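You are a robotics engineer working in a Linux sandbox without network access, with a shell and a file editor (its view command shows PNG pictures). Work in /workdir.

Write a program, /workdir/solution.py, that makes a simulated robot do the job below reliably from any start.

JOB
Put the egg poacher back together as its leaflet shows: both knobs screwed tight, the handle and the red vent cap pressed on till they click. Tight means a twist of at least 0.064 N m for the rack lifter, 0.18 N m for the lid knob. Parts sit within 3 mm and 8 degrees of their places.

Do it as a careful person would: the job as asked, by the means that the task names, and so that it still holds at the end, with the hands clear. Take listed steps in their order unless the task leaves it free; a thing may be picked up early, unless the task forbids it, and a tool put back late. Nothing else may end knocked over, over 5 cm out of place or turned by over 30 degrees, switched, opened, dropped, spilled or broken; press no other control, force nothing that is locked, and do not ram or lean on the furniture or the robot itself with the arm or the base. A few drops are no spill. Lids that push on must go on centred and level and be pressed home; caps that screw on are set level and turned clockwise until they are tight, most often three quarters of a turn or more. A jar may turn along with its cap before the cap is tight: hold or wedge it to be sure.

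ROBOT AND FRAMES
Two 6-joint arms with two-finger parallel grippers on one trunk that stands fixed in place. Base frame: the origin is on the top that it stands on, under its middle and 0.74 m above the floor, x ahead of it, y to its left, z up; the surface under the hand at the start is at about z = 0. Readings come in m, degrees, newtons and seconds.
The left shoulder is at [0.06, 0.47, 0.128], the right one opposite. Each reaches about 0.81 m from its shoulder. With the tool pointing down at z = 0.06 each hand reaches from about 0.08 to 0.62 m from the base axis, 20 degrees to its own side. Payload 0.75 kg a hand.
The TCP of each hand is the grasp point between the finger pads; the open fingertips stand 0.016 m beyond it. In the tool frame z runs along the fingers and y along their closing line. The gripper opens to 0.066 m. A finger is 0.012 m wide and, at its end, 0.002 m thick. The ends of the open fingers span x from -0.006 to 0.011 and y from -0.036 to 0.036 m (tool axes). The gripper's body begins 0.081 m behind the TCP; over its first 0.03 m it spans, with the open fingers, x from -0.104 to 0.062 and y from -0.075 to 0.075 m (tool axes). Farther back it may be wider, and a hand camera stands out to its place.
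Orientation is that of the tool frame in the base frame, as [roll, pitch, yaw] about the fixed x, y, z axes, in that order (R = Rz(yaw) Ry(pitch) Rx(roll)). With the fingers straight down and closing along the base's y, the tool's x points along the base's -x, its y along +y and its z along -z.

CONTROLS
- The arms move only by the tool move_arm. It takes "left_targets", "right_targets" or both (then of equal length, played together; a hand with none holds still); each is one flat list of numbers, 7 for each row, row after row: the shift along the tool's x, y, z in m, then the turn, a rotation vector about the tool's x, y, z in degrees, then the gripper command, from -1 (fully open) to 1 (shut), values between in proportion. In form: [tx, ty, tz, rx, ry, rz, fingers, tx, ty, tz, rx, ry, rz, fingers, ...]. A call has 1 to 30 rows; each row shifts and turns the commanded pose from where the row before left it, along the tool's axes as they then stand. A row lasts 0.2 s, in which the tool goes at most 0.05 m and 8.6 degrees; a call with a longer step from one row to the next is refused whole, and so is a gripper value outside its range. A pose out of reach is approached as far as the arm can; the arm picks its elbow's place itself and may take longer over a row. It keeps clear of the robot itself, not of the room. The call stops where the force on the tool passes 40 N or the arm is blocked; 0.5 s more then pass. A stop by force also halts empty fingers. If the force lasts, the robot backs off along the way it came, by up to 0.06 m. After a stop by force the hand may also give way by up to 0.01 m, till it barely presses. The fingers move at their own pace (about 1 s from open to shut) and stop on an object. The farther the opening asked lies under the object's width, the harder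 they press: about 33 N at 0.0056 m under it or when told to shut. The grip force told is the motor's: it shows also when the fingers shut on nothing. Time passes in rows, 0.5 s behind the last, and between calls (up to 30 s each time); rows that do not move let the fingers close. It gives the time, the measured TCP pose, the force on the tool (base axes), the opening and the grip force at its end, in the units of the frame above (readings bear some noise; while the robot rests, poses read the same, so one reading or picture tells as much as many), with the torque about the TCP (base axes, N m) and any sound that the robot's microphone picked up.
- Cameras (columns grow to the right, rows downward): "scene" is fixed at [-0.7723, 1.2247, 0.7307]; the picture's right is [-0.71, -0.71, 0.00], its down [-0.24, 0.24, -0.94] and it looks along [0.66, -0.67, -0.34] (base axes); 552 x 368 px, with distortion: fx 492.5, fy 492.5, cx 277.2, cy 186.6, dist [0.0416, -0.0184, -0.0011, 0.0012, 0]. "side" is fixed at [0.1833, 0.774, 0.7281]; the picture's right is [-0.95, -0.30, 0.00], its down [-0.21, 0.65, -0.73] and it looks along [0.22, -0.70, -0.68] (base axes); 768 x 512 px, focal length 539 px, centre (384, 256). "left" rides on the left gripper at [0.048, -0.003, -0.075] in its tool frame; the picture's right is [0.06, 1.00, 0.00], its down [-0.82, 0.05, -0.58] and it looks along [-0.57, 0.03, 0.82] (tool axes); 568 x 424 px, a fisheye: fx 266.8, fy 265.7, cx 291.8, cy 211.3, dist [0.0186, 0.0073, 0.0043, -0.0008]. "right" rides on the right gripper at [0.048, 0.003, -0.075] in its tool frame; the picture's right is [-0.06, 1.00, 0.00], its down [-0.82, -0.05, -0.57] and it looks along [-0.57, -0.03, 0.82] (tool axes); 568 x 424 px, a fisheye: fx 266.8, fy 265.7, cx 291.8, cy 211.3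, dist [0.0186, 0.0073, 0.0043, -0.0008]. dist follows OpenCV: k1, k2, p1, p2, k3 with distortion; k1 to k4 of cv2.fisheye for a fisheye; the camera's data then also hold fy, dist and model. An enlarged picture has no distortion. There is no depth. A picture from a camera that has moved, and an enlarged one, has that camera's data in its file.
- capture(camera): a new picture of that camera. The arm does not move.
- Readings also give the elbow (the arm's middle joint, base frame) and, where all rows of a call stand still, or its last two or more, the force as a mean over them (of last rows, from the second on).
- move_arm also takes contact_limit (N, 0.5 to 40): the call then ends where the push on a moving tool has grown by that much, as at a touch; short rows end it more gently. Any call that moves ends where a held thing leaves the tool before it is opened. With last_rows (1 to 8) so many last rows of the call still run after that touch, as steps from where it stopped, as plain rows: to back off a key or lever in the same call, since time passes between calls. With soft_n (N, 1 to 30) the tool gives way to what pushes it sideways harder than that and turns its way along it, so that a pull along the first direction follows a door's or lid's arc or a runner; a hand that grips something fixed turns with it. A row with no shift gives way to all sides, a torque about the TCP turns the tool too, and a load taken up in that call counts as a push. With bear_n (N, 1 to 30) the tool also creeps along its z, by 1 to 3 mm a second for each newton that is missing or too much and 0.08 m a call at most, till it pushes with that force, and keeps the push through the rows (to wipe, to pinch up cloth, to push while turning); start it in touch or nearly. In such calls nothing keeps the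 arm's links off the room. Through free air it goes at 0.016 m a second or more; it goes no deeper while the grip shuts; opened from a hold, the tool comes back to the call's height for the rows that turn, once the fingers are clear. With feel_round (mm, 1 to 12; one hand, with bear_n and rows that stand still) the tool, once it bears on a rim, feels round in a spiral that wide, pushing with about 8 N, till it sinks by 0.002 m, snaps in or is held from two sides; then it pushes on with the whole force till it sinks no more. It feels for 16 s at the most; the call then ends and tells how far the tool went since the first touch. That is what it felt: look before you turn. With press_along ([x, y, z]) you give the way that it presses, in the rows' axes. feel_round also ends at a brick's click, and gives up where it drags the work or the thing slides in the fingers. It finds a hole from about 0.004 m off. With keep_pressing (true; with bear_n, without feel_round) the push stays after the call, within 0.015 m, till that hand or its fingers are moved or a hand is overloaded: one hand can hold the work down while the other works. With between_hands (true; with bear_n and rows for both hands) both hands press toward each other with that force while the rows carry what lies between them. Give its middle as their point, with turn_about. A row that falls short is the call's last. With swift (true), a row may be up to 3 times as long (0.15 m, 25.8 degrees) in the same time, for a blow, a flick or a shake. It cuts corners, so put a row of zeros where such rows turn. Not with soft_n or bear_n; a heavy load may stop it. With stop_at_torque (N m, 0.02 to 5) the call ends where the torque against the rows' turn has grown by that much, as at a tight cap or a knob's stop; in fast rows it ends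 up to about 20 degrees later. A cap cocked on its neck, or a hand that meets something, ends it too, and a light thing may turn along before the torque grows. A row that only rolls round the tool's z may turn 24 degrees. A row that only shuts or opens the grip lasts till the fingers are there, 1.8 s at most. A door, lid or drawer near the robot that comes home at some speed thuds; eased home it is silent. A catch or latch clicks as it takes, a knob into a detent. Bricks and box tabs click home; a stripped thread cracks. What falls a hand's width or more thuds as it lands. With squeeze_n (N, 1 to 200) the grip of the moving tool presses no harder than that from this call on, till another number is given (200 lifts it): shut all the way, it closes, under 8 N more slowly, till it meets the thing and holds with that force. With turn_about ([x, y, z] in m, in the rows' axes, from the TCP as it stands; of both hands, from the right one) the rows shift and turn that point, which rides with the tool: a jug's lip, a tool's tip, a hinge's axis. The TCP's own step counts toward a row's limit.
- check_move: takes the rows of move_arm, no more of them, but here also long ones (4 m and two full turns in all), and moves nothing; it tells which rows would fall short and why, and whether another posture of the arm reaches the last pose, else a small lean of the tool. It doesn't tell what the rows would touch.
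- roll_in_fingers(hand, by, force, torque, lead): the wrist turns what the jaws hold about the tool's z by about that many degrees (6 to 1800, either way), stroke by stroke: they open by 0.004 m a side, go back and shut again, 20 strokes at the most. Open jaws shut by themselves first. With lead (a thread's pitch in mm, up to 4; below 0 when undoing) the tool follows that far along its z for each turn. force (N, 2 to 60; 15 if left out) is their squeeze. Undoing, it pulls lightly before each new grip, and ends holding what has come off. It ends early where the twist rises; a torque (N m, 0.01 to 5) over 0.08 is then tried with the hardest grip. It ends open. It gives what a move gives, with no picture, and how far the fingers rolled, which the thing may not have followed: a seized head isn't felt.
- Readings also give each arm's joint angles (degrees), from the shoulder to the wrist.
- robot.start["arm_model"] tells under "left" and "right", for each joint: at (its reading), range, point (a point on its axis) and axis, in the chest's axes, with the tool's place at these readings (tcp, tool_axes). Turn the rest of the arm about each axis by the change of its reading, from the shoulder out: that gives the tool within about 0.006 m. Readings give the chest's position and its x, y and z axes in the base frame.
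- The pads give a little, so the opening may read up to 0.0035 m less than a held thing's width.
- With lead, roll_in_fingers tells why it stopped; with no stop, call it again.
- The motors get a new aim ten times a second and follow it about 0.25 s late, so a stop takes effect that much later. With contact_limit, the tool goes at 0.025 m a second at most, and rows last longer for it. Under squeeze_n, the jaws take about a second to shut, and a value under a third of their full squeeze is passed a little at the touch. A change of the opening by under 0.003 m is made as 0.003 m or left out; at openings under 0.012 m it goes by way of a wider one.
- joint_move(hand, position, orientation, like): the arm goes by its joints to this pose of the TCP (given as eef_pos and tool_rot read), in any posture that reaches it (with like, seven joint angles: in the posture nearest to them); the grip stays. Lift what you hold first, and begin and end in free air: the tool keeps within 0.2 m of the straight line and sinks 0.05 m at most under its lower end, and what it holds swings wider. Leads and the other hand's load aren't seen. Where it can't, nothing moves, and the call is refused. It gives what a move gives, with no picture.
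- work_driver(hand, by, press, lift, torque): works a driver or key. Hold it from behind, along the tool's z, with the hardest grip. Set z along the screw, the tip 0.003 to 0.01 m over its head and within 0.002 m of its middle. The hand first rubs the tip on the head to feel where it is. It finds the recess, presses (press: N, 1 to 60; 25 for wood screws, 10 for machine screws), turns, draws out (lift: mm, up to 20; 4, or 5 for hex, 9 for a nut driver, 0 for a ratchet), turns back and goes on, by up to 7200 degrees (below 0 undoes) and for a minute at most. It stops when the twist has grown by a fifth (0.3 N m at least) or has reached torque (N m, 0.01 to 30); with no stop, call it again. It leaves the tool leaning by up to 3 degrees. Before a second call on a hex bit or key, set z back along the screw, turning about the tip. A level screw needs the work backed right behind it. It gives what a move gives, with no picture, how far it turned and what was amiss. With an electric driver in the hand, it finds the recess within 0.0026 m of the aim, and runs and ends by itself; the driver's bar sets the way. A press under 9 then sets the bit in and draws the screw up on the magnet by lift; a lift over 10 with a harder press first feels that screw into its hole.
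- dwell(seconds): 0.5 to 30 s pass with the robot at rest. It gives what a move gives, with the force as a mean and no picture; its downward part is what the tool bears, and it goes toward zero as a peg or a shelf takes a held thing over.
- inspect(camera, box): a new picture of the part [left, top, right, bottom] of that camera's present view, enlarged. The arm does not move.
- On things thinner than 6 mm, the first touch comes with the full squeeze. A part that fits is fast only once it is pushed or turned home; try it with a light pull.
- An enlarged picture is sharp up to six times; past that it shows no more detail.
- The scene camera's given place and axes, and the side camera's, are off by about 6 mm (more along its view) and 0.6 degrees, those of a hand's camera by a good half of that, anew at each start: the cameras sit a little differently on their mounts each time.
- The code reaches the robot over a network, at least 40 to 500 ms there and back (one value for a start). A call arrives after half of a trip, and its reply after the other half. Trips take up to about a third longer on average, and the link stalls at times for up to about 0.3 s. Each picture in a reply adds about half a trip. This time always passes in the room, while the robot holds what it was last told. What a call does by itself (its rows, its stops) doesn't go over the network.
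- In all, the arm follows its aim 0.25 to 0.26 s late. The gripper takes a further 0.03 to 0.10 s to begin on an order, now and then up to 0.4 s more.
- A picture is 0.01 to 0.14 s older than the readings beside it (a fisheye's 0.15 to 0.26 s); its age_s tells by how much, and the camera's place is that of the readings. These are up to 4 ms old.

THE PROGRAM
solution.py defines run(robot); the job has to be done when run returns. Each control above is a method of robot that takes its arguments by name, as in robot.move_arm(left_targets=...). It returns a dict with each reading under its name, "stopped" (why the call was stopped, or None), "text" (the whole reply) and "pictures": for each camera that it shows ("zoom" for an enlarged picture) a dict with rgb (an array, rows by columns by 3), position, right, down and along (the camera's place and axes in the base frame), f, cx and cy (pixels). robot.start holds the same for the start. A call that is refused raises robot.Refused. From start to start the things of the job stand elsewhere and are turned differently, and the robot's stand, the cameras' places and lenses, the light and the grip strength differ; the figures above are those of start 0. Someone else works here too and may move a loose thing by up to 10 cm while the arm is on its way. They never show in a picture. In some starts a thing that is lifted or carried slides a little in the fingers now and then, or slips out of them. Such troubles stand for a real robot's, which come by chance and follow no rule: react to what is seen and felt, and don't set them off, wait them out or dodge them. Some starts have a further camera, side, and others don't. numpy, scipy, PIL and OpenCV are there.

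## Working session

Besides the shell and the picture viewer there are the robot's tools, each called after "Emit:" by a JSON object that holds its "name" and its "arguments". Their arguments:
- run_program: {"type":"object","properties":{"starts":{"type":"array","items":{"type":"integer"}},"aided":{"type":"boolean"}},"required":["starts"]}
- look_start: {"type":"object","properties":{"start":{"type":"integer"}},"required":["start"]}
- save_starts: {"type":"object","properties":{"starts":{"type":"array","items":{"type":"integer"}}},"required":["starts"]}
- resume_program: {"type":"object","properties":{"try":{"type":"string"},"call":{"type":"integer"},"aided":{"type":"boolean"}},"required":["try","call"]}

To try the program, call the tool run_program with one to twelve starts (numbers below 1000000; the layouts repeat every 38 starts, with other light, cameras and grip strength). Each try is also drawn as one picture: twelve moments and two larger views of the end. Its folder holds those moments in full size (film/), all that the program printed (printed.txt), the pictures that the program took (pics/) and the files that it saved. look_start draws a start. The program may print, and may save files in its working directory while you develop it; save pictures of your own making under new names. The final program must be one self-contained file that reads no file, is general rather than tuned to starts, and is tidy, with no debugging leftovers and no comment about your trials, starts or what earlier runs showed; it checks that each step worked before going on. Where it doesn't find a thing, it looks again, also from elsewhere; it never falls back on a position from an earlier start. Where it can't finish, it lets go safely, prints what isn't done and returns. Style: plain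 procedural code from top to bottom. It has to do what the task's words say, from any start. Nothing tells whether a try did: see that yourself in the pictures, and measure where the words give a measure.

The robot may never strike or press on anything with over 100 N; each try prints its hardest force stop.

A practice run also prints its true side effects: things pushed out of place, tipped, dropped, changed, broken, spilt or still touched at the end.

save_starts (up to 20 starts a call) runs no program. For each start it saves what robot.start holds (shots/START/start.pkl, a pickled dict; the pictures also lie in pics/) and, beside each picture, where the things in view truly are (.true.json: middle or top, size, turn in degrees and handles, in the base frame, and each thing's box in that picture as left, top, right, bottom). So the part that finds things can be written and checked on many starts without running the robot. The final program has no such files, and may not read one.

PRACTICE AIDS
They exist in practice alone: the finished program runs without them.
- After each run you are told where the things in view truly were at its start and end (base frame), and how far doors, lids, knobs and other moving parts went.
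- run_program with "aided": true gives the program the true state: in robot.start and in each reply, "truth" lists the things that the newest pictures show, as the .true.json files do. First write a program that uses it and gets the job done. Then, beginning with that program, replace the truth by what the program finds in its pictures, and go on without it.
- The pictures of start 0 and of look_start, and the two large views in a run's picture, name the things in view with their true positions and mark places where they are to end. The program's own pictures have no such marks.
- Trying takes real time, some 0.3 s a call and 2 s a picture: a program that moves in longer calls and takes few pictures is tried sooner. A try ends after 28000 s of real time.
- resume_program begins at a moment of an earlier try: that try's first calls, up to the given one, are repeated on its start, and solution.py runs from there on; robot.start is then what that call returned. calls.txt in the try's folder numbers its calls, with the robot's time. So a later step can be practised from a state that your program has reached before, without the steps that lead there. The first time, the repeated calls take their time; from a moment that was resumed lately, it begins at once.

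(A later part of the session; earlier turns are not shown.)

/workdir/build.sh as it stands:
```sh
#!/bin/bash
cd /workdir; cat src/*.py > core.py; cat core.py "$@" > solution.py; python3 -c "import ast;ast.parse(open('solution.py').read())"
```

```bash
cd /workdir && cat src/70_steps.py; cat devlog.py
```

```text
# ---------------------------------------------------------------- fitting the parts

def fitting(base, seat, entry, rest, press=0, twist=0, peek=(30, 0)):
    """How a part is fitted (mm): its base and its seat there, how far above the seat it first meets
    the base and where it comes to rest, the push (N) or the twist (N m) that takes it home from there,
    and the shift along the tool's x and y from which the seat shows past the part."""
    return SimpleNamespace(base=base, seat=shift(MM * np.array(seat)), entry=entry * MM, rest=rest * MM,
                           press=press, twist=twist, peek=MM * np.array([*peek, 0]))


FITS = {
    "rack": fitting("pan", (0, 0, 28), 30, 0, peek=(0, 0)),
    "handle": fitting("pan", (178.5, 0, 36), 12, 5, press=22, peek=(-30, 45)),
    "cup": fitting("rack", (50, 0, -17.5), 27, 0),
    "lifter": fitting("rack", (0, 0, 8.5), 11, 6, twist=0.11),
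    "lid": fitting("pan", (0, 0, 52), 7, 0, peek=(0, 0)),
    "cap": fitting("lid", (0, 46, 24.2), 8.5, 1, press=16),
    "guard": fitting("lid", (0, 0, 22.3), 17.5, 0),
    "knob": fitting("lid", (0, 0, 30.3), 10, 5, twist=0.27),
}
# Where the fingertips press on a part that has to click, and how far apart they are.
PRESS_SPOT = {"handle": ((-0.063, 0, 0.0176), 0.012), "cap": ((0, 0, 0.0139), 0.004)}
PAN_REACH = 0.548               # the pan's axis must be this near the right shoulder for screwing


def bear_down(hand, rows, force, rotate=(0, 0, 0), **options):
    nudge(hand, np.zeros(3), rotate, rows, bear_n=force, press_along=[float(x) for x in -tool(hand)[2, :3]], **options)


def offer(hand, base, seat):
    """Slides the part in the fingers onto its seat, as far as it goes freely."""
    thing = state.load
    how = FITS[thing.kind]

    def goal(above):
        return shift(0, 0, above) @ levelled(base.pose) @ seat @ inverse(state.in_hand)

    for _ in range(3):
        hovers = [shift(goal(0)[:3, :3] @ (how.peek * [1, side, 1]) * LEVEL) @ goal(how.entry + 0.03)
                  for side in (1, -1)]
        travel(hand, min(hovers, key=lambda pose: strain(hand, pose)))
        refit_held(hand)
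        wide = thing.kind in ("rack", "lid", "cup")
        view = look_at(hand, apply(goal(0), state.grasp.on_tool), 0.15 if wide else 0.075)
        if refit(base, [past_load(view)], side=3 * MM, height=1.5 * MM, yaw=2 * DEG) < 0.33:
            raise Trouble(f"the {base.kind} is no longer where it was")
        move(hand, goal(how.entry + 0.02), tries=1)
        centre_on(hand, goal(0), within=1 * MM)
        sink_to(hand, goal(how.entry + 5 * MM))
        refit_held(hand)
        centre_on(hand, goal(0), within=1 * MM if wide else 0.4 * MM)
        by, rotate = correction(hand, goal(0))
        if norm(by[:2]) > 4 * MM or norm(rotate) > 5 * DEG:
            raise Trouble(f"the {thing.kind} could not be lined up with its seat")
        state.heard = ""
        end = goal(how.rest + state.grasp.drop)
        enough = max(2.5 * MM, 0.3 * (how.entry - how.rest))
        sink_to(hand, end)
        if height_over(hand, end) > enough and thing.kind not in STEEL:
            relax(hand)
            bear_down(hand, 2, 10, feel_round=3)
        if height_over(hand, end) < enough:
            return
        relax(hand)
        rise(hand, 0.02)
    raise Trouble(f"the {thing.kind} did not go onto the {base.kind}")


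def has_clicked():
    return state.heard.rfind("snap") > state.heard.rfind("pop")


def press_on_top(hand, thing):
    """Presses a part that has been let go with the fingertips; so it is free to line itself up."""
    spot, width = PRESS_SPOT[thing.kind]
    held = thing.pose @ inverse(state.in_hand)
    goal = shift(apply(thing.pose, spot) - apply(held, (0.004, 0, TIP))) @ held
    set_fingers(hand, width)
    centre_on(hand, goal, within=1 * MM)
    sink_to(hand, goal)
    for force in range(FITS[thing.kind].press, 31, 2):
        if not has_clicked():
            bear_down(hand, 5, force)
    relax(hand)
    rise(hand, 0.03)


def press_home(hand, seated):
    """Presses the part in the fingers down till it clicks, and lets it go."""
    thing = state.load
    bear_down(hand, 10, FITS[thing.kind].press)
    if not has_clicked() and height_over(hand, seated @ inverse(state.in_hand)) > 4 * MM:
        raise Trouble(f"the {thing.kind} does not go down onto its seat")
    let_go(hand, 0.02)
    if not has_clicked():
        press_on_top(hand, thing)
    if not has_clicked():
        raise Trouble(f"the {thing.kind} did not click")


def resting(thing, seat):
    """Where a part comes to rest that is let go on this seat."""
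    how = FITS[thing.kind]
    return levelled(the(how.base).pose) @ shift(0, 0, how.rest) @ seat


def sits_on(thing, seat, turned):
    """Whether a part, as last seen, rests on this seat, turned by no more than that."""
    miss = inverse(resting(thing, seat)) @ thing.pose
    return (norm(place_of(miss)[:2]) < 5 * MM and miss[2, 3] < 4 * MM and tilt_of(miss) * RADIUS[thing.kind] < 3 * MM
            and (thing.kind in ROUND or abs(yaw_of(miss)) < turned))


def is_seen_on(hand, thing, seat):
    """Looks from where the hand is whether a part that has been let go sits where it should."""
    view = look_at(hand, middle_of(thing), max(RADIUS[thing.kind] + 0.03, 0.08))
    thing.pose = resting(thing, seat)
    if thing.kind != "lid":
        refit(the(FITS[thing.kind].base), [view], side=3 * MM, yaw=1 * DEG)
        thing.pose = resting(thing, seat)
    share = refit(thing, [view], side=3 * MM, height=2.5 * MM, tilt=2 * DEG)
    return share > 0.4 and sits_on(thing, seat, 4 * DEG)


def fit_part(thing, seats):
    """One attempt to take a loose part to one of these seats; tells whether it is there now."""
    how = FITS[thing.kind]
    base = the(how.base)
    examine(thing)
    if not how.press and any(norm(place_of(thing.pose) - place_of(resting(thing, seat))) < 0.015 for seat in seats):
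        examine(base, state.working)
        if any(sits_on(thing, seat, 6 * DEG) for seat in seats):
            thing.base = base
            return True
    goals = [base.pose @ seat for seat in seats]
    way = best_way([way for way in ways_to_pick(thing) if way.grasp.fits], goals)
    if way is None:
        make_way(thing, ways_to_seat(thing.kind, goals))
        return False
    seat = inverse(base.pose) @ way.goal
    pick(thing, way)
    offer(way.hand, base, seat)
    if how.press:
        press_home(way.hand, levelled(base.pose) @ seat)
        thing.pose = base.pose @ seat
    else:
        let_go(way.hand, 0.009 if thing.kind == "cup" else 0.02)
        if not is_seen_on(way.hand, thing, seat):
            return False
    thing.base = base
    return True


def persist(what, attempt, *arguments):
    """Repeats an attempt till it tells of success, clearing up after each trouble."""
    troubles, shaken = 0, False
    for _ in range(12):
        try:
            if shaken:
                shaken = False
                examine(the("lid") if the("lid").base else the("pan"))
            if attempt(*arguments):
                return
        except Trouble as trouble:
            print(f"{what}: {trouble}")
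            free_the_hand()
            troubles, shaken = troubles + 1, True
            if troubles == 5:
                break
    raise Trouble(f"{what} could not be done")


def install(kind, thing=None, seat=None):
    seats = twins(kind, FITS[kind].seat if seat is None else seat)
    persist(f"fitting the {kind}", fit_part, thing or the(kind), seats)


# ---------------------------------------------------------------- moving the pan

def in_the_way(goal):
    """The room that the pan and its handle need to stand at the goal, and the parts in that room."""
    pan = the("pan")
    path = [make_thing("pan", shift(t * (place_of(goal) - place_of(pan.pose))) @ pan.pose) for t in (0.3, 0.65, 1)]
    room = path + [make_thing("handle", goal @ FITS["handle"].seat)]
    blockers = []
    for thing in loose():
        tall = height_map(state.things, extra=path if thing.kind == "handle" else room) > 0.045
        gaps = distance_from(tall & (height_map(state.things) <= 0.045))
        nearest = height_at(gaps, apply(thing.pose, POINTS[thing.kind])).min()
        if nearest < 6 * MM or height_at(gaps, middle_of(thing)) < 0.032:
            blockers.append(thing)
    return room, blockers


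def pan_goal():
    """Where the right arm can turn the knobs: near the pan's place, with little in the way."""
    pan = the("pan")
    out = (place_of(pan.pose) - SHOULDER["right"]) * LEVEL
    if 0.4 < norm(out) < PAN_REACH + 6 * MM:
        return pan.pose
    steps = [PAN_REACH * heading(bearing(out) + swing * DEG) - out for swing in (0, 1, -1, 2, -2, 3, -3)]
    best = min(steps, key=lambda step: norm(step) / 0.015 + len(in_the_way(shift(step) @ pan.pose)[1]))
    return shift(best) @ pan.pose


def drag_pan(goal):
    """Pinches the pan's rim and draws it to the goal."""
    pan, hand = the("pan"), "right"
    step = place_of(goal) - place_of(pan.pose)
    way = heading(bearing(step))
    pinch = min((tool_at(0.0965 * way + [0, 0, 0.052], bearing(way) + side * np.pi / 2) @ shift(-0.0035, 0, -0.011)
                 for side in (1, -1)), key=lambda pose: strain(hand, shift(place_of(pan.pose)) @ pose))
    travel(hand, shift(place_of(pan.pose) + [0, 0, 0.045]) @ pinch)
    if refit(pan, [look(hand)], side=3 * MM, yaw=1 * DEG) < 0.3:
        raise Trouble("the pan is no longer where it was")
    set_fingers(hand, 0.02)
    start = shift(place_of(pan.pose)) @ pinch
    centre_on(hand, start, within=1.5 * MM)
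    sink_to(hand, start)
    set_fingers(hand, 0)
    start = tool(hand)
    for _ in range(20):
        by = correction(hand, shift(step) @ start)[0]
        if norm(by[:2]) < 2 * MM or not nudge(hand, by * min(1, 0.012 / norm(by)), rows=2):
            break
    set_pose(pan, shift((place_of(tool(hand)) - place_of(start)) * LEVEL) @ pan.pose)
    relax(hand)
    set_fingers(hand, 0.02)
    rise(hand, 0.04)


def place_pan():
    """One round of clearing the pan's way and drawing it into reach; tells whether it stands there."""
    examine(the("pan"), "right")
    goal = pan_goal()
    state.reserved, blockers = in_the_way(goal)
    for thing in blockers:
        examine(thing)
        if among(thing, in_the_way(goal)[1]):
            make_way(thing)
    if in_the_way(goal)[1]:
        return False
    if goal is the("pan").pose:
        return True
    drag_pan(goal)
    return False


# ---------------------------------------------------------------- screwing

HEAD = {"lifter": (0.025, 0.021), "knob": (0.028, 0.037)}      # the TCP's height over the foot; the width
BEARING = {"lifter": 5, "knob": 9}      # the push (N) while a knob is run down
STROKE = 255 * DEG


def stand_over(thing, roll):
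    """Brings the open fingers round a knob, on its axis, with the wrist at this roll."""
    hand = "right"
    place = place_of(thing.pose) + [0, 0, HEAD[thing.kind][0]]
    if abs(wrist_roll(hand) - roll) > 10 * DEG:
        roll_to(hand, roll, 23 * DEG)
    goal = tool_at(place, yaw_of(tool(hand) @ DOWN))
    if tool(hand)[2, 3] < place[2] - 2 * MM:
        move(hand, shift(0, 0, 3 * MM) @ goal, within=3 * MM, tries=2)
    centre_on(hand, goal, within=0.8 * MM)
    sink_to(hand, goal, short=1.5 * MM, most=8)


def stroke(thing, angle, pace, force, twist):
    """Grips a knob, turns it bearing down, opens and turns back; tells whether the twist stopped it."""
    hand, count = "right", round(angle / pace)
    back = int(angle / (23.5 * DEG)) + 1
    loose_grip = grip_for(HEAD[thing.kind][1] + 0.013)
    rows = ([(np.eye(4), 1)] + [(spin(angle / count), 1)] * count + [(shift(0, 0, -3 * MM), loose_grip)]
            + [(spin(-angle / back), loose_grip)] * back)
    if play(hand, rows, bear_n=force, stop_at_torque=twist):
        return False
    reason = state.reply["stopped"]
    state.arm[hand].grip = 1
    relax(hand)
    set_fingers(hand, HEAD[thing.kind][1] + 0.013)
    if "torque" not in reason:
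        raise Trouble(f"the hand was stopped: {reason}")
    return True


def come_over(thing):
    """Brings the right hand over a knob and looks where that stands."""
    hand, base = "right", thing.base
    out = place_of(thing.pose) - SHOULDER[hand]
    take_turn(hand)
    set_fingers(hand, FULL_OPENING)
    travel(hand, tool_at(place_of(thing.pose) + [0, 0, 0.065] - 0.02 * heading(bearing(out)), bearing(out)))
    if refit(thing, [look_at(hand, middle_of(thing), 0.045)], side=3 * MM, height=0.5 * MM) < 0.4:
        raise Trouble(f"the {thing.kind} is not on the {base.kind}")
    move(hand, tool_at(place_of(thing.pose) + [0, 0, 0.05], bearing(out)), tries=1)
    set_fingers(hand, HEAD[thing.kind][1] + 0.013)


def is_tight(thing):
    """Tries a knob with a slow turn, pressing its base down firmly; tells whether that met the twist needed."""
    stand_over(thing, -30 * DEG)
    return stroke(thing, 50 * DEG, 2 * DEG, 15, FITS[thing.kind].twist)


def screw_down(thing):
    """Turns a knob till it is tight."""
    how = FITS[thing.kind]
    come_over(thing)
    lowest = (thing.base.pose @ how.seat)[2, 3]
    for _ in range(16):
        stand_over(thing, -STROKE / 2)
        if stroke(thing, STROKE, 15 * DEG, BEARING[thing.kind], 0.8 * how.twist) and is_tight(thing):
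            thing.pose[2, 3] = lowest
            rise("right", 0.035)
            return True
        thing.pose[2, 3] = max(thing.pose[2, 3] - 0.7 * MM, lowest)
    raise Trouble(f"the {thing.kind} does not get tight")


def square_up(thing):
    """Looks how a knob's base is turned to the pan; if it is off, lifts it by the knob, turns it and tightens again."""
    hand, base, pan = "right", thing.base, the("pan")
    examine(base, hand)
    examine(the("handle"), hand)
    pan.pose = shift(place_of(pan.pose)) @ spin(bearing(place_of(the("handle").pose) - place_of(base.pose)))
    off = wrap(yaw_of(base.pose) - yaw_of(pan.pose), np.pi / 2 if base.kind == "rack" else 2 * np.pi)
    if abs(off) < 3 * DEG:
        return True
    come_over(thing)
    stand_over(thing, -off / 2)
    set_fingers(hand, 0)
    start = tool(hand)
    for _ in range(8):
        if height_over(hand, start) < 1.5 * MM:
            nudge(hand, 2.5 * MM * UP)
    roll_to(hand, wrist_roll(hand) + off, 5 * DEG)
    set_pose(base, base.pose @ spin(-off))
    sink_to(hand, start @ spin(off), short=0.5 * MM, most=8)
    relax(hand)
    set_fingers(hand, HEAD[thing.kind][1] + 0.013)
    tight = is_tight(thing)
    rise(hand, 0.035)
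    if not tight:
        screw_down(thing)
    return False


def screw_on(kind):
    install(kind)
    persist(f"tightening the {kind}", screw_down, the(kind))
    persist(f"squaring the {FITS[kind].base}", square_up, the(kind))


# ---------------------------------------------------------------- the job

def install_cups():
    """The cups nearest to the right arm go into the holes farthest from the left one."""
    seats = [spin(yaw) @ FITS["cup"].seat for yaw in ANY_YAW[3::6]]
    seats.sort(key=lambda seat: -norm(place_of(the("rack").pose @ seat) - SHOULDER["left"]))
    for seat in seats:
        install("cup", min(loose("cup"), key=lambda cup: norm(middle_of(cup) - SHOULDER["right"])), seat)


def check(kind, hand):
    persist(f"looking at the {kind}", examine, the(kind), hand)


def install_rack():
    check("pan", "right")
    install("rack")


def install_handle():
    persist("bringing the pan into reach", place_pan)
    install("handle")
    state.reserved = []
    check("rack", "right")


def install_lid():
    check("pan", "left")
    install("lid")


STEPS = [
    ("finding the parts", lambda: find_all(calibrate())),
    ("the rack", install_rack),
    ("the handle", install_handle),
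    ("the cups", install_cups),
    ("the rack lifter", lambda: screw_on("lifter")),
    ("the lid", install_lid),
    ("the vent cap", lambda: install("cap")),
    ("the finger guard", lambda: install("guard")),
    ("the lid knob", lambda: screw_on("knob")),
]


def run(robot):
    begin(robot)
    for done, (name, step) in enumerate(STEPS):
        try:
            step()
        except Trouble as trouble:
            print(f"Stopped: {trouble}. Not done: {', '.join(name for name, _ in STEPS[done:])}.")
            break
    else:
        print("The egg poacher is put together.")
    try:
        take_turn(None)
    except Trouble as trouble:
        print(f"The hand could not be parked: {trouble}.")


# ---- development only
import pickle, time, sys, os, traceback
np.set_printoptions(suppress=True,linewidth=220,precision=1)
_log=open('log.txt','w')
def log(*a):
    print(f"[{state.reply['time']:.0f}]",*a,file=_log); _log.flush()
def P(pose): return f"{place_of(pose)/MM} tilt{tilt_onto(pose[:3,2]*np.sign(pose[2,2]))[:2]/DEG} yaw{yaw_of(pose if pose[2,2]>0 else pose@DOWN)/DEG:.1f}{'' if pose[2,2]>0 else 'v'}"
def H(hand):
    r=state.reply; return f"{P(tool(hand))} F{r[hand+'_wrist_force']} T{r[hand+'_torque']} w{r[hand+'_width']} {r.get('stopped') or ''}"
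def slim(v):
    d=dict(vars(v)); [d.pop(k,0) for k in ('image','free','heights')]; d['rgb']=cv2.imencode('.png',v.rgb)[1]; return d
_n=[0]
def overlay(view,items):
    im=view.rgb.copy()
    for c in cv2.findContours(view.free.astype(np.uint8),cv2.RETR_LIST,cv2.CHAIN_APPROX_NONE)[0]: cv2.polylines(im,[c],True,(0,120,255),1)
    for shape,T in items:
        uv=to_pixels(view,apply(T,outline(shape,T)[0]))
        for u,v in uv[is_free(view,uv)]: cv2.circle(im,(int(u*16),int(v*16)),10,(255,0,255),-1,cv2.LINE_AA,4)
    return im
def snap(name,view,thing=None):
    items=[(s,inverse(view.camera)@o.pose) for s,o in layers_of(thing)] if thing else []
    _n[0]+=1; cv2.imwrite(f'{_n[0]:03d}_{name}.jpg',overlay(view,items)[...,::-1]); return _n[0]
def frozen(): return pickle.loads(pickle.dumps({k:v for k,v in vars(state).items() if k not in('robot','reply','arm')}))
def keep(name,thing,views,before,**more):
    pickle.dump(dict(state=before,index=next((i for i,t in enumerate(state.things) if t is thing),None),views=[slim(v) for v in views],arm={h:(a.offsets,a.mount,a.read_mount,a.cast) for h,a in state.arm.items()},truth=_last.get('truth'),**more),open(f'{_n[0]:03d}_{name}.pkl','wb'))
_last={}
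def wrap_fn(name):
    def deco(f):
        g=globals()[name]; globals()[name]=lambda *a,**k: f(g,*a,**k)
    return deco
def vs_truth(thing):
    m=apply(thing.pose,[0,0,POINTS[thing.kind][:,2].max()/2]); T=[t for t in _last.get('truth') or [] if t['name'].split()[-1]==thing.kind]
    if not T: return ''
    t=min(T,key=lambda t:norm(np.array(t['centre'])-m)); return f"true{((np.array(t['centre'])-m)/MM).round().astype(int)} t{t['tilt']}"
@wrap_fn('refit')
def _(g,thing,views,**k):
    old=thing.pose; b=frozen(); s=g(thing,views,**k); n=snap('fit_'+thing.kind,views[0],thing); keep('fit_'+thing.kind,thing,views,b,k=k)
    log(f'#{n} refit',thing.kind,f'{s:.2f}',(place_of(thing.pose)-place_of(old))/MM,'->',P(thing.pose)); return s
@wrap_fn('work_out_pose')
def _(g,thing,views):
    old=thing.pose; b=frozen(); t=time.time(); _last['yaw']=None; s=g(thing,views)
    for v in views: n=snap('exam_'+thing.kind,v,thing)
    keep('exam_'+thing.kind,thing,views,b)
    log(f'#{n} exam',thing.kind,s,f"{_last['dbg']:.2f}"+_last.pop('sh',''),'key',_last['yaw'],(place_of(thing.pose)-place_of(old))/MM,'->',P(thing.pose),vs_truth(thing)); return s
@wrap_fn('likeliest_pose')
def _(g,*a): r=g(*a); _last['dbg']=r[1]; return r
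@wrap_fn('has_its_colour')
def _(g,views,kind,pose): r=g(views,kind,pose); _last['sh']=('' if r else ' COLOUR'); return r
@wrap_fn('find_yaw')
def _(g,*a): s=g(*a); _last['yaw']=round(float(s[0]),2); return s
@wrap_fn('find_all')
def _(g,views):
    keep('survey',None,views,frozen()); g(views)
    for t in state.things: log('found',t.kind,P(t.pose))
@wrap_fn('calibrate_joints')
def _(g,*a):
    r=g(*a); log('calibration',round(r[0],2),{h:(r[1][h][0]/DEG).round(1).tolist() for h in HANDS},P(r[2]),'cast',[round(float(a.cast),2) for a in state.arm.values()]); return r
@wrap_fn('ranked_candidates')
def _(g,kind,views,without=None):
    r=g(kind,views,without)
    if without:
        for v in views[:3]: n=snap('seek_'+kind,v)
        keep('seek_'+kind,without,views,frozen()); log(f'#{n} SEEK',kind,[(round(float(s),2),(place_of(p)/MM).round().tolist()) for s,p in r])
    return r
@wrap_fn('look_at')
def _(g,*a): _last['v']=g(*a); return _last['v']
@wrap_fn('fit_firmly')
def _(g,*a): r=g(*a); _last['share']=r[1]; return r
@wrap_fn('refit_held')
def _(g,hand):
    old=state.in_hand; thing=state.load; p=apply(inverse(old),state.grasp.on_tool); b=frozen()
    try: g(hand)
    finally:
        n=snap('held_'+thing.kind,_last['v'],thing); keep('held_'+thing.kind,thing,[_last['v']],b)
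        log(f'#{n} held',thing.kind,f"{_last['share']:.2f}",(apply(state.in_hand,p)-apply(old,p))/MM,rotation_vector(state.in_hand@inverse(old))/DEG,'w',opening(hand),vs_truth(thing))
@wrap_fn('pick')
def _(g,thing,way):
    log('PICK',thing.kind,way.hand,f'cost {way.cost:.1f} w{way.grasp.width}',P(way.start@way.grasp.pose),'=>',P(way.goal@way.grasp.pose)); g(thing,way)
@wrap_fn('sink_to')
def _(g,hand,goal,**k):
    _last['F']=[]; _last['goal']=goal; r=g(hand,goal,**k); log('  sink',r,correction(hand,goal)[0]/MM,' '.join(_last.pop('F'))); return r
@wrap_fn('nudge')
def _(g,hand,*a,**k):
    r=g(hand,*a,**k)
    if 'F' in _last: _last['F'].append(f"{-correction(hand,_last['goal'])[0][2]/MM:.0f}:{state.reply[hand+'_wrist_force'][2]:.0f}")
    return r
@wrap_fn('stroke')
def _(g,thing,*a):
    z=tool('right')[:3,3]/MM; r=g(thing,*a); log('  stroke',r,'from',z,round(wrist_roll('right')/DEG),H('right')); return r
@wrap_fn('free_the_hand')
def _(g):
    log('TROUBLE',sys.exc_info()[1],H(state.working))
    try: snap('trouble',look(state.working))
    except Trouble as t: log('   and',t)
    g()
@wrap_fn('drag_pan')
def _(g,goal): log('DRAG',(place_of(goal)-place_of(the('pan').pose))/MM); g(goal)
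@wrap_fn('make_way')
def _(g,thing,*a): log('MAKE WAY',thing.kind,len(a)); g(thing,*a)
class Counted:
    def __init__(s,r,n=0): s.r=r; s.n=n; s.start=r.start; s.Refused=r.Refused
    def __getattr__(s,k):
        def f(**a):
            out=getattr(s.r,k)(**a); s.n+=1
            if k in('capture','inspect'): _last['truth']=out.get('truth')
            else:
                extra=[l for l in out.get('text','').split('\n') if l and not l.startswith(('left_','right_','chest','time','stops so far','right joints','left joints'))]
                if extra: print('   call',s.n,{x:y for x,y in a.items() if 'targets' not in x and x!='press_along'},'|',' / '.join(extra).replace('; the commanded pose is now the measured one',''),file=_log)
            return out
        return f
def checkpoint(name):
    state.reply=state.robot.move_arm(right_targets=[0,0,0,0,0,0,state.arm['right'].grip])
    d={k:v for k,v in vars(state).items() if k not in('robot','reply')}; d['n']=state.robot.n
    pickle.dump(d,open(f'cp_{name}.pkl','wb')); log('CHECKPOINT',name,'call',state.robot.n)
def restore(robot,f):
    d=pickle.load(open('/workdir/runs/'+f,'rb')); state.robot=Counted(robot,d.pop('n')); vars(state).update(d); state.reply=robot.start
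_run=run
_begin=begin
RESUME=LAST=None
def run(robot):
    global begin
    steps=list(STEPS)
    def wrapped(k,f):
        def step():
            t=time.time(); log('=== STEP',k,steps[k][0]); f(); checkpoint(k+1); log(f'    real {time.time()-t:.0f}s')
        return step
    STEPS[:]=[(n,wrapped(k,f)) for k,(n,f) in enumerate(steps)]
    if LAST: STEPS[:]=STEPS[:LAST]
    if RESUME:
        STEPS[:]=STEPS[RESUME[1]:RESUME[2]]; begin=lambda r: restore(r,f'{RESUME[0]}/cp_{RESUME[1]}.pkl'); 
    else: begin=lambda r: _begin(Counted(r))
    try: _run(robot)
    except Exception: print(traceback.format_exc(),file=_log); _log.flush(); raise

def restore_kept(robot,cp,f,grips={}):
    restore(robot,cp); vars(state).update(pickle.load(open('/workdir/runs/'+f,'rb'))['state'])
    for h,g in grips.items(): state.arm[h].grip=g
```

View /workdir/runs/045_start37/film.png

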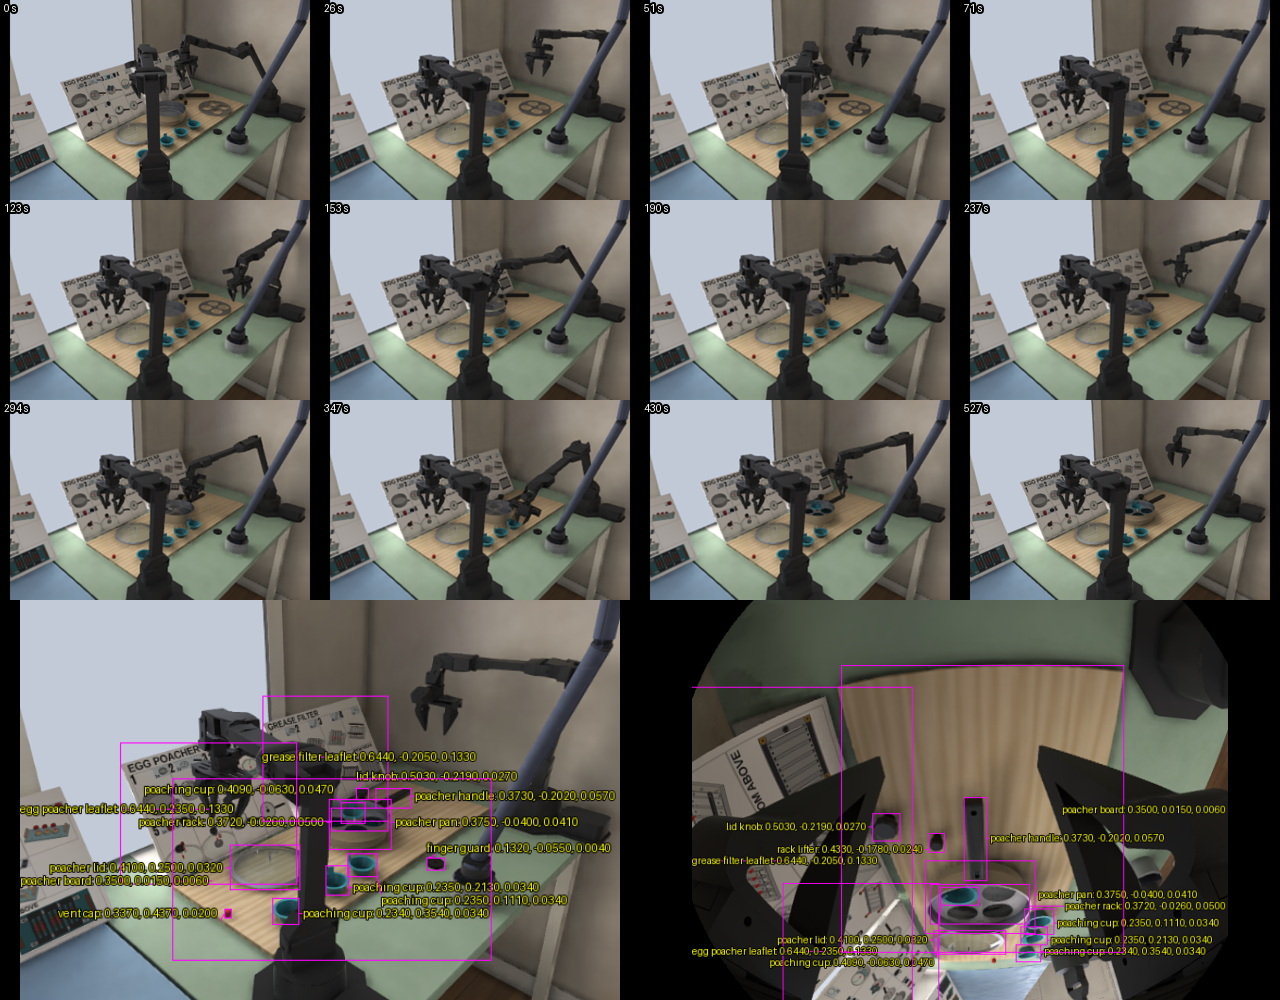

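```bash
cd /workdir && echo "LAST=4" > tmp/last4.py && ./build.sh devlog.py tmp/last4.py && sed -n 180,260p runs/045_start29/calls.txt | tr '\n' ';'; ls runs/045_start29/pics | head -50 | tr '\n' ' '; cat brief.sh
```

```text
180 328.2 s dwell;181 328.7 s inspect;182 330.6 s move_arm;183 332.8 s move_arm;184 334.0 s move_arm;185 335.4 s move_arm;186 336.8 s dwell;187 337.3 s inspect;188 339.1 s dwell;189 339.6 s inspect;190 341.3 s move_arm;191 342.5 s move_arm;192 343.6 s move_arm;193 345.0 s move_arm;194 346.4 s move_arm;195 347.8 s move_arm;196 349.2 s move_arm;197 350.6 s dwell;198 351.1 s inspect;199 352.6 s move_arm;200 353.8 s move_arm;201 355.0 s move_arm;202 356.2 s move_arm;203 357.4 s move_arm;204 358.6 s move_arm;205 360.0 s move_arm;206 361.3 s move_arm;207 362.6 s move_arm;208 371.7 s move_arm;209 374.7 s move_arm;210 375.9 s move_arm;211 377.2 s move_arm;212 378.9 s move_arm;213 380.7 s move_arm;214 382.1 s move_arm;215 383.9 s move_arm;216 385.3 s move_arm;217 386.5 s move_arm;218 388.9 s move_arm;219 390.4 s dwell;220 390.9 s inspect;221 394.4 s move_arm;222 395.6 s move_arm;223 397.1 s dwell;224 397.5 s inspect;225 399.5 s move_arm;226 402.9 s move_arm;227 404.4 s dwell;228 404.9 s inspect;229 408.8 s move_arm;230 410.2 s dwell;231 410.7 s inspect;232 413.2 s move_arm;233 415.0 s move_arm;234 416.2 s move_arm;235 417.4 s move_arm;236 418.9 s dwell;237 419.3 s inspect;238 421.4 s move_arm;239 422.6 s move_arm;240 423.7 s move_arm;241 425.1 s move_arm;242 426.5 s move_arm;243 427.9 s move_arm;244 429.3 s move_arm;245 430.6 s move_arm;246 432.0 s move_arm;247 433.6 s move_arm;248 435.2 s move_arm;249 436.7 s move_arm;250 438.2 s dwell;251 438.7 s inspect;252 440.4 s move_arm;253 441.6 s move_arm;254 445.8 s move_arm;255 446.9 s move_arm;256 448.1 s move_arm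;257 449.3 s move_arm;258 450.8 s dwell;259 451.3 s inspect;260 453.1 s dwell;000_left.json 000_left.png 000_right.json 000_right.png 000_scene.json 000_scene.png 000_side.json 000_side.png 005_right.json 005_right.png 009_right.json 009_right.png 013_right.json 013_right.png 017_right.json 017_right.png 021_right.json 021_right.png 025_right.json 025_right.png 029_right.json 029_right.png 033_left.json 033_left.png 037_left.json 037_left.png 041_left.json 041_left.png 045_left.json 045_left.png 049_left.json 049_left.png 053_left.json 053_left.png 057_left.json 057_left.png 062_zoom.json 062_zoom.png 066_zoom.json 066_zoom.png 071_zoom.json 071_zoom.png 075_zoom.json 075_zoom.png 079_zoom.json 079_zoom.png 099_zoom.json 099_zoom.png 1024_zoom.json 1024_zoom.png #!/bin/bash
# brief.sh RUN from to [pattern]
grep -E "${4:-DROP|TROUBLE|exam|SEEK|MAKE|PICK|GAVE|Error}" runs/$1/log.txt | grep -v "exam pan" | awk -v a=$2 -v b=$3 '{t=substr($1,2)+0} t>=a && t<=b' | sed -E -e 's/ F\[.*//' -e 's/ key / k/' -e 's/\[[^]]*\] -> //' -e 's/([0-9])\.[0-9]?([] ,v]|$)/\1\2/g' -e 's/ => .*//' | tr -s ' ' | cut -c1-170
```

Emit:
{"name": "run_program", "arguments": {"starts": [37,29], "aided": true}}

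```text
start 37: the program ran to its end; ended at 630 s after 475 calls; force stops 0; side effects: none; picture: runs/046_start37/film.png
truly, at the start (base frame, m): poacher pan middle [0.405, -0.001, 0.041], turned -90.0 degrees; poacher rack middle [0.275, -0.25, 0.022], turned -90.0 degrees; poaching cup middle [0.234, 0.354, 0.034], turned 92.0 degrees; poaching cup middle [0.235, 0.213, 0.034], turned -125.0 degrees; poaching cup middle [0.235, 0.111, 0.034], turned -65.0 degrees; poaching cup middle [0.235, 0.009, 0.034], turned -100.0 degrees; poacher lid middle [0.41, 0.25, 0.032], turned -90.0 degrees; finger guard middle [0.132, -0.055, 0.004], turned 98.0 degrees; rack lifter middle [0.433, -0.178, 0.024], turned 38.0 degrees; lid knob middle [0.503, -0.219, 0.027], turned -102.0 degrees; vent cap middle [0.337, 0.437, 0.02], turned 113.0 degrees; poacher handle middle [0.451, -0.32, 0.021], turned -137.0 degrees; poacher board middle [0.35, 0.015, 0.006], turned -90.0 degrees; egg poacher leaflet middle [0.644, 0.235, 0.133], turned -90.0 degrees; grease filter leaflet middle [0.644, -0.205, 0.133], turned -90.0 degrees
truly, at the end (base frame, m): poacher pan middle [0.38, -0.036, 0.041], turned -92.0 degrees; poacher rack middle [0.377, -0.02, 0.05], turned -92.0 degrees; poaching cup middle [0.343, 0.017, 0.047], turned 43.0 degrees; poaching cup middle [0.415, 0.014, 0.047], turned -47.0 degrees; poaching cup middle [0.341, -0.056, 0.047], turned 131.0 degrees; poaching cup middle [0.413, -0.057, 0.047], turned -138.0 degrees; poacher lid middle [0.41, 0.25, 0.032], turned -90.0 degrees; finger guard middle [0.132, -0.055, 0.004], turned 98.0 degrees; rack lifter middle [0.433, -0.178, 0.024], turned 38.0 degrees; lid knob middle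 [0.503, -0.219, 0.027], turned -102.0 degrees; vent cap middle [0.337, 0.437, 0.02], turned 113.0 degrees; poacher handle middle [0.374, -0.199, 0.057], turned -92.0 degrees; egg poacher leaflet middle [0.644, 0.235, 0.133], turned -90.0 degrees; grease filter leaflet middle [0.644, -0.205, 0.133], turned -90.0 degrees; poacher board middle [0.35, 0.015, 0.006], turned -90.0 degrees
The egg poacher is put together.

start 29: the program ran to its end; ended at 760 s after 462 calls; force stops 0; side effects: none; picture: runs/046_start29/film.png
truly, at the start (base frame, m): poacher pan middle [0.405, -0.001, 0.041], turned -90.0 degrees; poacher rack middle [0.276, -0.32, 0.022], turned -70.0 degrees; poaching cup middle [0.177, 0.341, 0.034], turned -11.0 degrees; poaching cup middle [0.235, 0.213, 0.034], turned -125.0 degrees; poaching cup middle [0.235, 0.111, 0.034], turned -65.0 degrees; poaching cup middle [0.116, -0.075, 0.022], turned -20.0 degrees; poacher lid middle [0.41, 0.25, 0.032], turned -90.0 degrees; finger guard middle [0.104, 0.116, 0.004], turned 23.0 degrees; rack lifter middle [0.494, -0.157, 0.024], turned -163.0 degrees; lid knob middle [0.442, -0.227, 0.027], turned 15.0 degrees; vent cap middle [0.359, 0.382, 0.02], turned -90.0 degrees; poacher handle middle [0.461, -0.358, 0.021], turned -86.0 degrees; poacher board middle [0.35, 0.015, 0.006], turned -90.0 degrees; grease filter leaflet middle [0.644, -0.205, 0.133], turned -90.0 degrees; egg poacher leaflet middle [0.644, 0.235, 0.133], turned -90.0 degrees
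truly, at the end (base frame, m): poacher pan middle [0.374, -0.046, 0.041], turned -89.0 degrees; poacher rack middle [0.377, -0.031, 0.05], turned 0.0 degrees; poaching cup middle [0.34, 0.005, 0.047], turned 44.0 degrees; poaching cup middle [0.411, 0.005, 0.047], turned -45.0 degrees; poaching cup middle [0.341, -0.066, 0.047], turned 134.0 degrees; poaching cup middle [0.412, -0.067, 0.047], turned -135.0 degrees; poacher lid middle [0.41, 0.25, 0.032], turned -90.0 degrees; finger guard middle [0.104, 0.116, 0.004], turned 23.0 degrees; rack lifter middle [0.494, -0.157, 0.024], turned -163.0 degrees; lid knob middle [0.442, -0.227, 0.027], turned 15.0 degrees; vent cap middle [0.359, 0.382, 0.02], turned -90.0 degrees; poacher handle middle [0.375, -0.209, 0.057], turned -90.0 degrees; egg poacher leaflet middle [0.644, 0.235, 0.133], turned -90.0 degrees; grease filter leaflet middle [0.644, -0.205, 0.133], turned -90.0 degrees; poacher board middle [0.35, 0.015, 0.006], turned -90.0 degrees
The egg poacher is put together.
```

```bash
cd /workdir && ls runs/045_start37/pics/*.png | sed 's/.*\///' | sort -n | tr '\n' ' '; echo; sed -n 270,377p runs/045_start37/calls.txt | awk '{printf "%s:%s:%s ",$1,$2,substr($4,1,1)}'; cat runs/045_start37/pics/062_zoom.json; cat mont.py; cat > solution.py <<'EOF'
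def run(robot):
    print(robot.start['text'])
EOF
```

```text
000_left.png 000_right.png 000_scene.png 000_side.png 005_right.png 008_right.png 012_right.png 016_right.png 020_right.png 024_right.png 027_right.png 031_left.png 035_left.png 039_left.png 043_left.png 047_left.png 050_left.png 054_left.png 059_zoom.png 063_zoom.png 068_zoom.png 072_zoom.png 078_zoom.png 096_zoom.png 103_zoom.png 105_zoom.png 114_zoom.png 128_zoom.png 135_zoom.png 139_zoom.png 144_right.png 170_zoom.png 174_zoom.png 179_zoom.png 182_zoom.png 189_zoom.png 205_zoom.png 211_zoom.png 214_zoom.png 219_zoom.png 245_zoom.png 249_zoom.png 253_zoom.png 258_zoom.png 264_zoom.png 280_zoom.png 286_zoom.png 288_zoom.png 296_zoom.png 314_zoom.png 320_zoom.png 323_zoom.png 329_zoom.png 333_zoom.png 339_zoom.png 343_zoom.png 349_zoom.png 353_zoom.png 360_zoom.png 365_zoom.png 370_zoom.png 374_zoom.png 380_zoom.png 385_zoom.png 389_zoom.png 393_zoom.png 400_zoom.png 405_zoom.png 410_zoom.png 414_zoom.png 
270:380.7:m 271:381.6:m 272:382.4:m 273:384.2:m 274:385.7:m 275:386.8:m 276:388.5:m 277:389.7:d 278:389.9:i 279:391.2:m 280:392.1:m 281:393.9:m 282:394.8:m 283:396.0:d 284:396.2:i 285:399.1:m 286:400.3:d 287:400.5:i 288:402.0:m 289:404.9:m 290:405.8:m 291:407.0:d 292:407.1:i 293:410.4:m 294:411.3:m 295:412.4:d 296:412.6:i 297:414.3:m 298:415.8:m 299:416.9:m 300:418.4:m 301:419.6:d 302:419.8:i 303:423.6:m 304:424.5:m 305:425.6:d 306:425.8:i 307:427.5:m 308:430.0:m 309:430.9:m 310:432.0:d 311:432.2:i 312:435.2:m 313:436.2:m 314:437.4:d 315:437.6:i 316:439.4:m 317:440.8:m 318:441.9:m 319:445.6:m 320:446.4:m 321:447.6:d 322:447.8:i 323:451.2:m 324:452.0:m 325:453.2:d 326:453.4:i 327:455.1:m 328:457.7:m 329:458.6:m 330:459.8:d 331:459.9:i 332:463.0:m 333:463.8:m 334:465.0:d 335:465.2:i 336:466.9:m 337:468.4:m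 338:469.5:m 339:473.2:m 340:474.4:d 341:474.6:i 342:477.9:m 343:478.8:m 344:480.0:d 345:480.2:i 346:481.9:m 347:484.4:m 348:485.5:d 349:485.7:i 350:488.7:m 351:489.6:m 352:490.8:d 353:490.9:i 354:492.7:m 355:494.1:m 356:495.2:m 357:498.9:m 358:499.8:m 359:501.0:d 360:501.1:i 361:504.5:m 362:505.4:m 363:506.6:d 364:506.8:i 365:508.5:m 366:511.2:m 367:512.1:m 368:513.3:d 369:513.5:i 370:516.4:m 371:517.3:m 372:518.5:d 373:518.8:i 374:520.5:m 375:522.0:m 376:526.2:m 377:527.3:m import sys
from PIL import Image, ImageDraw
def mont(files,out,cols=3,w=568,rot=0):
    ims=[Image.open(f).convert('RGB').rotate(rot) for f in files]
    ims=[im.resize((w,int(im.height*w/im.width))) for im in ims]
    h=max(im.height for im in ims)
    W=Image.new('RGB',(cols*w,h*((len(ims)+cols-1)//cols)))
    for i,(im,f) in enumerate(zip(ims,files)):
        ImageDraw.Draw(im).text((3,3),f.split('/')[-1][:-4],fill=(255,255,0))
        W.paste(im,((i%cols)*w,(i//cols)*h))
    W.save(out)
if __name__=='__main__':
    mont(sys.argv[5:],sys.argv[1],int(sys.argv[2]),int(sys.argv[3]),int(sys.argv[4]))cat: runs/045_start37/pics/062_zoom.json: No such file or directory
```

Emit:
{"name": "resume_program", "arguments": {"try": "045_start29", "call": 208}}

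```text
start 29: the program ran to its end; ended at 372 s after 0 calls; force stops 0; side effects: po handle is still touched; picture: runs/047_start29/film.png
truly, at the start (base frame, m): poacher pan middle [0.405, -0.001, 0.041], turned -90.0 degrees; poacher rack middle [0.276, -0.32, 0.022], turned -70.0 degrees; poaching cup middle [0.177, 0.341, 0.034], turned -11.0 degrees; poaching cup middle [0.235, 0.213, 0.034], turned -125.0 degrees; poaching cup middle [0.235, 0.111, 0.034], turned -65.0 degrees; poaching cup middle [0.116, -0.075, 0.022], turned -20.0 degrees; poacher lid middle [0.41, 0.25, 0.032], turned -90.0 degrees; finger guard middle [0.104, 0.116, 0.004], turned 23.0 degrees; rack lifter middle [0.494, -0.157, 0.024], turned -163.0 degrees; lid knob middle [0.442, -0.227, 0.027], turned 15.0 degrees; vent cap middle [0.359, 0.382, 0.02], turned -90.0 degrees; poacher handle middle [0.461, -0.358, 0.021], turned -86.0 degrees; poacher board middle [0.35, 0.015, 0.006], turned -90.0 degrees; grease filter leaflet middle [0.644, -0.205, 0.133], turned -90.0 degrees; egg poacher leaflet middle [0.644, 0.235, 0.133], turned -90.0 degrees
truly, at the end (base frame, m): poacher pan middle [0.374, -0.047, 0.041], turned -90.0 degrees; poacher rack middle [0.377, -0.032, 0.05], turned 0.0 degrees; poaching cup middle [0.177, 0.341, 0.034], turned -11.0 degrees; poaching cup middle [0.235, 0.213, 0.034], turned -125.0 degrees; poaching cup middle [0.235, 0.111, 0.034], turned -65.0 degrees; poaching cup middle [0.116, -0.075, 0.022], turned -20.0 degrees; poacher lid middle [0.41, 0.25, 0.032], turned -90.0 degrees; finger guard middle [0.104, 0.116, 0.004], turned 23.0 degrees; rack lifter middle [0.494, -0.157, 0.024], turned -163.0 degrees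; lid knob middle [0.442, -0.227, 0.027], turned 15.0 degrees; vent cap middle [0.359, 0.382, 0.02], turned -90.0 degrees; poacher handle middle [0.373, -0.21, 0.058], turned -91.0 degrees; poacher board middle [0.35, 0.015, 0.006], turned -90.0 degrees; grease filter leaflet middle [0.644, -0.205, 0.133], turned -90.0 degrees; egg poacher leaflet middle [0.644, 0.235, 0.133], turned -90.0 degrees
time: 371.7
left_eef_pos: [0.3719, 0.4007, 0.2282]
left_tool_rot: [-179.7, 0.2, 89.6]
left_wrist_force: [-0.3, 0.1, -0.3]
left_mean force: [0.03, -0.04, -0.07]
left_torque: [0.01, -0.02, -0.01]
left_width: 0.066
left_grasp_force: 0.0
left_joint angles: [12.4, -7.4, 0.0, 98.4, 0.2, 89.3, -78.0]
left_elbow: [0.0801, 0.466, 0.433]
right_eef_pos: [0.3775, -0.1534, 0.0644]
right_tool_rot: [179.9, -2.7, -86.5]
right_wrist_force: [5.9, 6.1, 7.6]
right_mean force: [-0.24, 0.63, 10.61]
right_torque: [-0.45, 0.24, -0.07]
right_width: 0.0235
right_grasp_force: 33.2
right_joint angles: [45.8, 24.2, 0.0, 88.1, -2.2, 69.6, -47.0]
right_elbow: [0.1828, -0.3428, 0.3771]
right joints allow a turn about the tool's z of: [220.0, -120.0]
the right tool went since the first touch: [-0.0015, -0.0043, -0.0111]
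chest position: [-0.0002, -0.0001, 0.1279]
chest axes: [[1.0, 0.0, 0.0001], [0.0, 1.0, 0.0], [-0.0001, 0.0, 1.0]]
stopped in row 2 (right hand): it sank and bears again, or is held from two sides; the commanded pose is now the measured one
```

Emit:
{"name": "resume_program", "arguments": {"try": "045_start29", "call": 209}}

```text
start 29: the program ran to its end; ended at 375 s after 0 calls; force stops 0; side effects: po pan is still touched; po handle is still touched; picture: runs/048_start29/film.png
truly, at the start (base frame, m): poacher pan middle [0.405, -0.001, 0.041], turned -90.0 degrees; poacher rack middle [0.276, -0.32, 0.022], turned -70.0 degrees; poaching cup middle [0.177, 0.341, 0.034], turned -11.0 degrees; poaching cup middle [0.235, 0.213, 0.034], turned -125.0 degrees; poaching cup middle [0.235, 0.111, 0.034], turned -65.0 degrees; poaching cup middle [0.116, -0.075, 0.022], turned -20.0 degrees; poacher lid middle [0.41, 0.25, 0.032], turned -90.0 degrees; finger guard middle [0.104, 0.116, 0.004], turned 23.0 degrees; rack lifter middle [0.494, -0.157, 0.024], turned -163.0 degrees; lid knob middle [0.442, -0.227, 0.027], turned 15.0 degrees; vent cap middle [0.359, 0.382, 0.02], turned -90.0 degrees; poacher handle middle [0.461, -0.358, 0.021], turned -86.0 degrees; poacher board middle [0.35, 0.015, 0.006], turned -90.0 degrees; grease filter leaflet middle [0.644, -0.205, 0.133], turned -90.0 degrees; egg poacher leaflet middle [0.644, 0.235, 0.133], turned -90.0 degrees
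truly, at the end (base frame, m): poacher pan middle [0.373, -0.046, 0.041], turned -88.0 degrees; poacher rack middle [0.375, -0.03, 0.05], turned 2.0 degrees; poaching cup middle [0.177, 0.341, 0.034], turned -11.0 degrees; poaching cup middle [0.235, 0.213, 0.034], turned -125.0 degrees; poaching cup middle [0.235, 0.111, 0.034], turned -65.0 degrees; poaching cup middle [0.116, -0.075, 0.022], turned -20.0 degrees; poacher lid middle [0.41, 0.25, 0.032], turned -90.0 degrees; finger guard middle [0.104, 0.116, 0.004], turned 23.0 degrees; rack lifter middle [0.494, -0.157, 0.024], turned -163.0 degrees; lid knob middle [0.442, -0.227, 0.027], turned 15.0 degrees; vent cap middle [0.359, 0.382, 0.02], turned -90.0 degrees; poacher handle middle [0.376, -0.209, 0.056], turned -90.0 degrees; poacher board middle [0.35, 0.015, 0.006], turned -90.0 degrees; grease filter leaflet middle [0.644, -0.205, 0.133], turned -90.0 degrees; egg poacher leaflet middle [0.644, 0.235, 0.133], turned -90.0 degrees
time: 374.7
left_eef_pos: [0.3719, 0.4007, 0.2282]
left_tool_rot: [-179.7, 0.2, 89.6]
left_wrist_force: [-0.3, 0.1, -0.3]
left_mean force: [0.06, -0.07, -0.14]
left_torque: [0.01, -0.02, -0.01]
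left_width: 0.066
left_grasp_force: 0.0
left_joint angles: [12.4, -7.4, 0.0, 98.4, 0.2, 89.3, -78.0]
left_elbow: [0.0801, 0.466, 0.433]
right_eef_pos: [0.3793, -0.1521, 0.0633]
right_tool_rot: [-178.5, -1.3, -86.2]
right_wrist_force: [0.1, 0.2, 25.8]
right_mean force: [1.3, 1.61, 21.29]
right_torque: [-0.42, 0.68, 0.02]
right_width: 0.0235
right_grasp_force: 33.2
right_joint angles: [45.8, 23.3, 0.0, 89.7, -2.2, 66.8, -47.2]
right_elbow: [0.1808, -0.3458, 0.3801]
right joints allow a turn about the tool's z of: [220.0, -120.0]
chest position: [-0.0002, -0.0001, 0.1279]
chest axes: [[1.0, 0.0, 0.0003], [0.0, 1.0, -0.0001], [-0.0003, 0.0001, 1.0]]
```

```bash
cd /workdir && cat runs/045_start37/pics/314_zoom.json; echo; cat runs/045_start37/pics/005_right.json; P=runs/045_start37/pics; python3 mont.py tmp/a.png 4 400 0 $P/{296,314,320,323,329,333,339,343,349,353,360,365}_zoom.png; cat tmp/exam.py | head -50
```

```text
{"position": [0.3468, -0.0844, 0.179], "right": [-0.9209, 0.2081, -0.3296], "down": [-0.0139, 0.8276, 0.5612], "along": [0.3896, 0.5214, -0.7592], "f": 403.0, "cx": 371.3, "cy": 475.2, "age_s": 0.189}
{"position": [0.2544, -0.0629, 0.2864], "right": [0.062, 0.9979, -0.0195], "down": [0.821, -0.0399, 0.5695], "along": [0.5675, -0.0514, -0.8217], "f": 266.8, "cx": 291.8, "cy": 211.3, "fy": 265.7, "dist": [0.0186, 0.0073, 0.0043, -0.0008], "model": "fisheye", "age_s": 0.201}from dev import *
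import core as C
from multiprocessing import Pool
_g,_y=C.likeliest_pose,C.find_yaw
def _l(*a): r=_g(*a); state.dbg=r[1]; return r
def _k(*a): r=_y(*a); state.dbgk=r[0]; return r
C.likeliest_pose,C.find_yaw=_l,_k
def one(f):
    thing,views,D=load_kept(f[5:]); t=time.time(); g0=middle_of(thing)
    T=[t for t in D['truth'] or [] if t['name'].split()[-1]==thing.kind]
    if not T: return None
    if FALL and thing.kind in ('rack','lid','handle') and not thing.base: thing.pose=fallen(thing,thing.pose)
    state.dbgk=-1; ok=work_out_pose(thing,views); m=middle_of(thing) if thing.kind!='pan' else apply(thing.pose,[.016,0,.029])
    tr=min(T,key=lambda t:norm(np.array(t['centre'])-m)); e=(np.array(tr['centre'])-m)/MM
    ye=wrap(yaw_of(thing.pose)/DEG-tr['yaw']-(90 if thing.kind=='cup' else 0),90 if thing.kind=='rack' else 360) if thing.kind in KEYS else 0
    return dict(ye=ye,f=f,kind=thing.kind,ok=ok,share=state.dbg,key=state.dbgk,e=e,tilt=tilt_of(thing.pose)/DEG,tt=tr['tilt'],t=time.time()-t,g=(np.array(tr['centre'])-g0)/MM,base=thing.base is not None,pose=thing.pose)
FALL=False
if __name__=='__main__':
    fs=sorted(f for a in sys.argv[2:] for f in glob.glob('runs/'+a))
    with Pool(2) as p: R=[r for r in p.map(one,fs,1) if r]
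    pickle.dump(R,open('tmp/'+sys.argv[1]+'.pkl','wb'))
    for r in R:
        good=r['ok'] and norm(r['e'][1:])<8 and abs(r['e'][0])<14 and abs(r['tilt']-r['tt'])<7 and (abs(r['ye'])<5 or r['tt']>10)
        if not good or r['tt']>5 or r['share']<.55:
            print('good' if good else 'WRONG' if r['ok'] else 'none',r['f'][5:-4],f"sh{r['share']:.2f} k{r['key']:.2f} ye{r['ye']:.0f} e{r['e'].round().astype(int)} tilt{r['tilt']:.0f}/{r['tt']} guess{r['g'].round().astype(int)} {r['t']:.0f}s")
    print(len(R),'total time',sum(r['t'] for r in R))
    for k in SHAPES:
        for b in (False,True):
            G=[r for r in R if r['kind']==k and r['base']==b and r['ok'] and r['tt']<5]
            if G: print(k,b,len(G),'share',np.percentile([r['share'] for r in G],[0,10,50]).round(2),'key',np.percentile([r['key'] for r in G],[0,10,50]).round(2),'yaw',np.percentile([r['ye'] for r in G],[0,10,50,90,100]).round(1))
```

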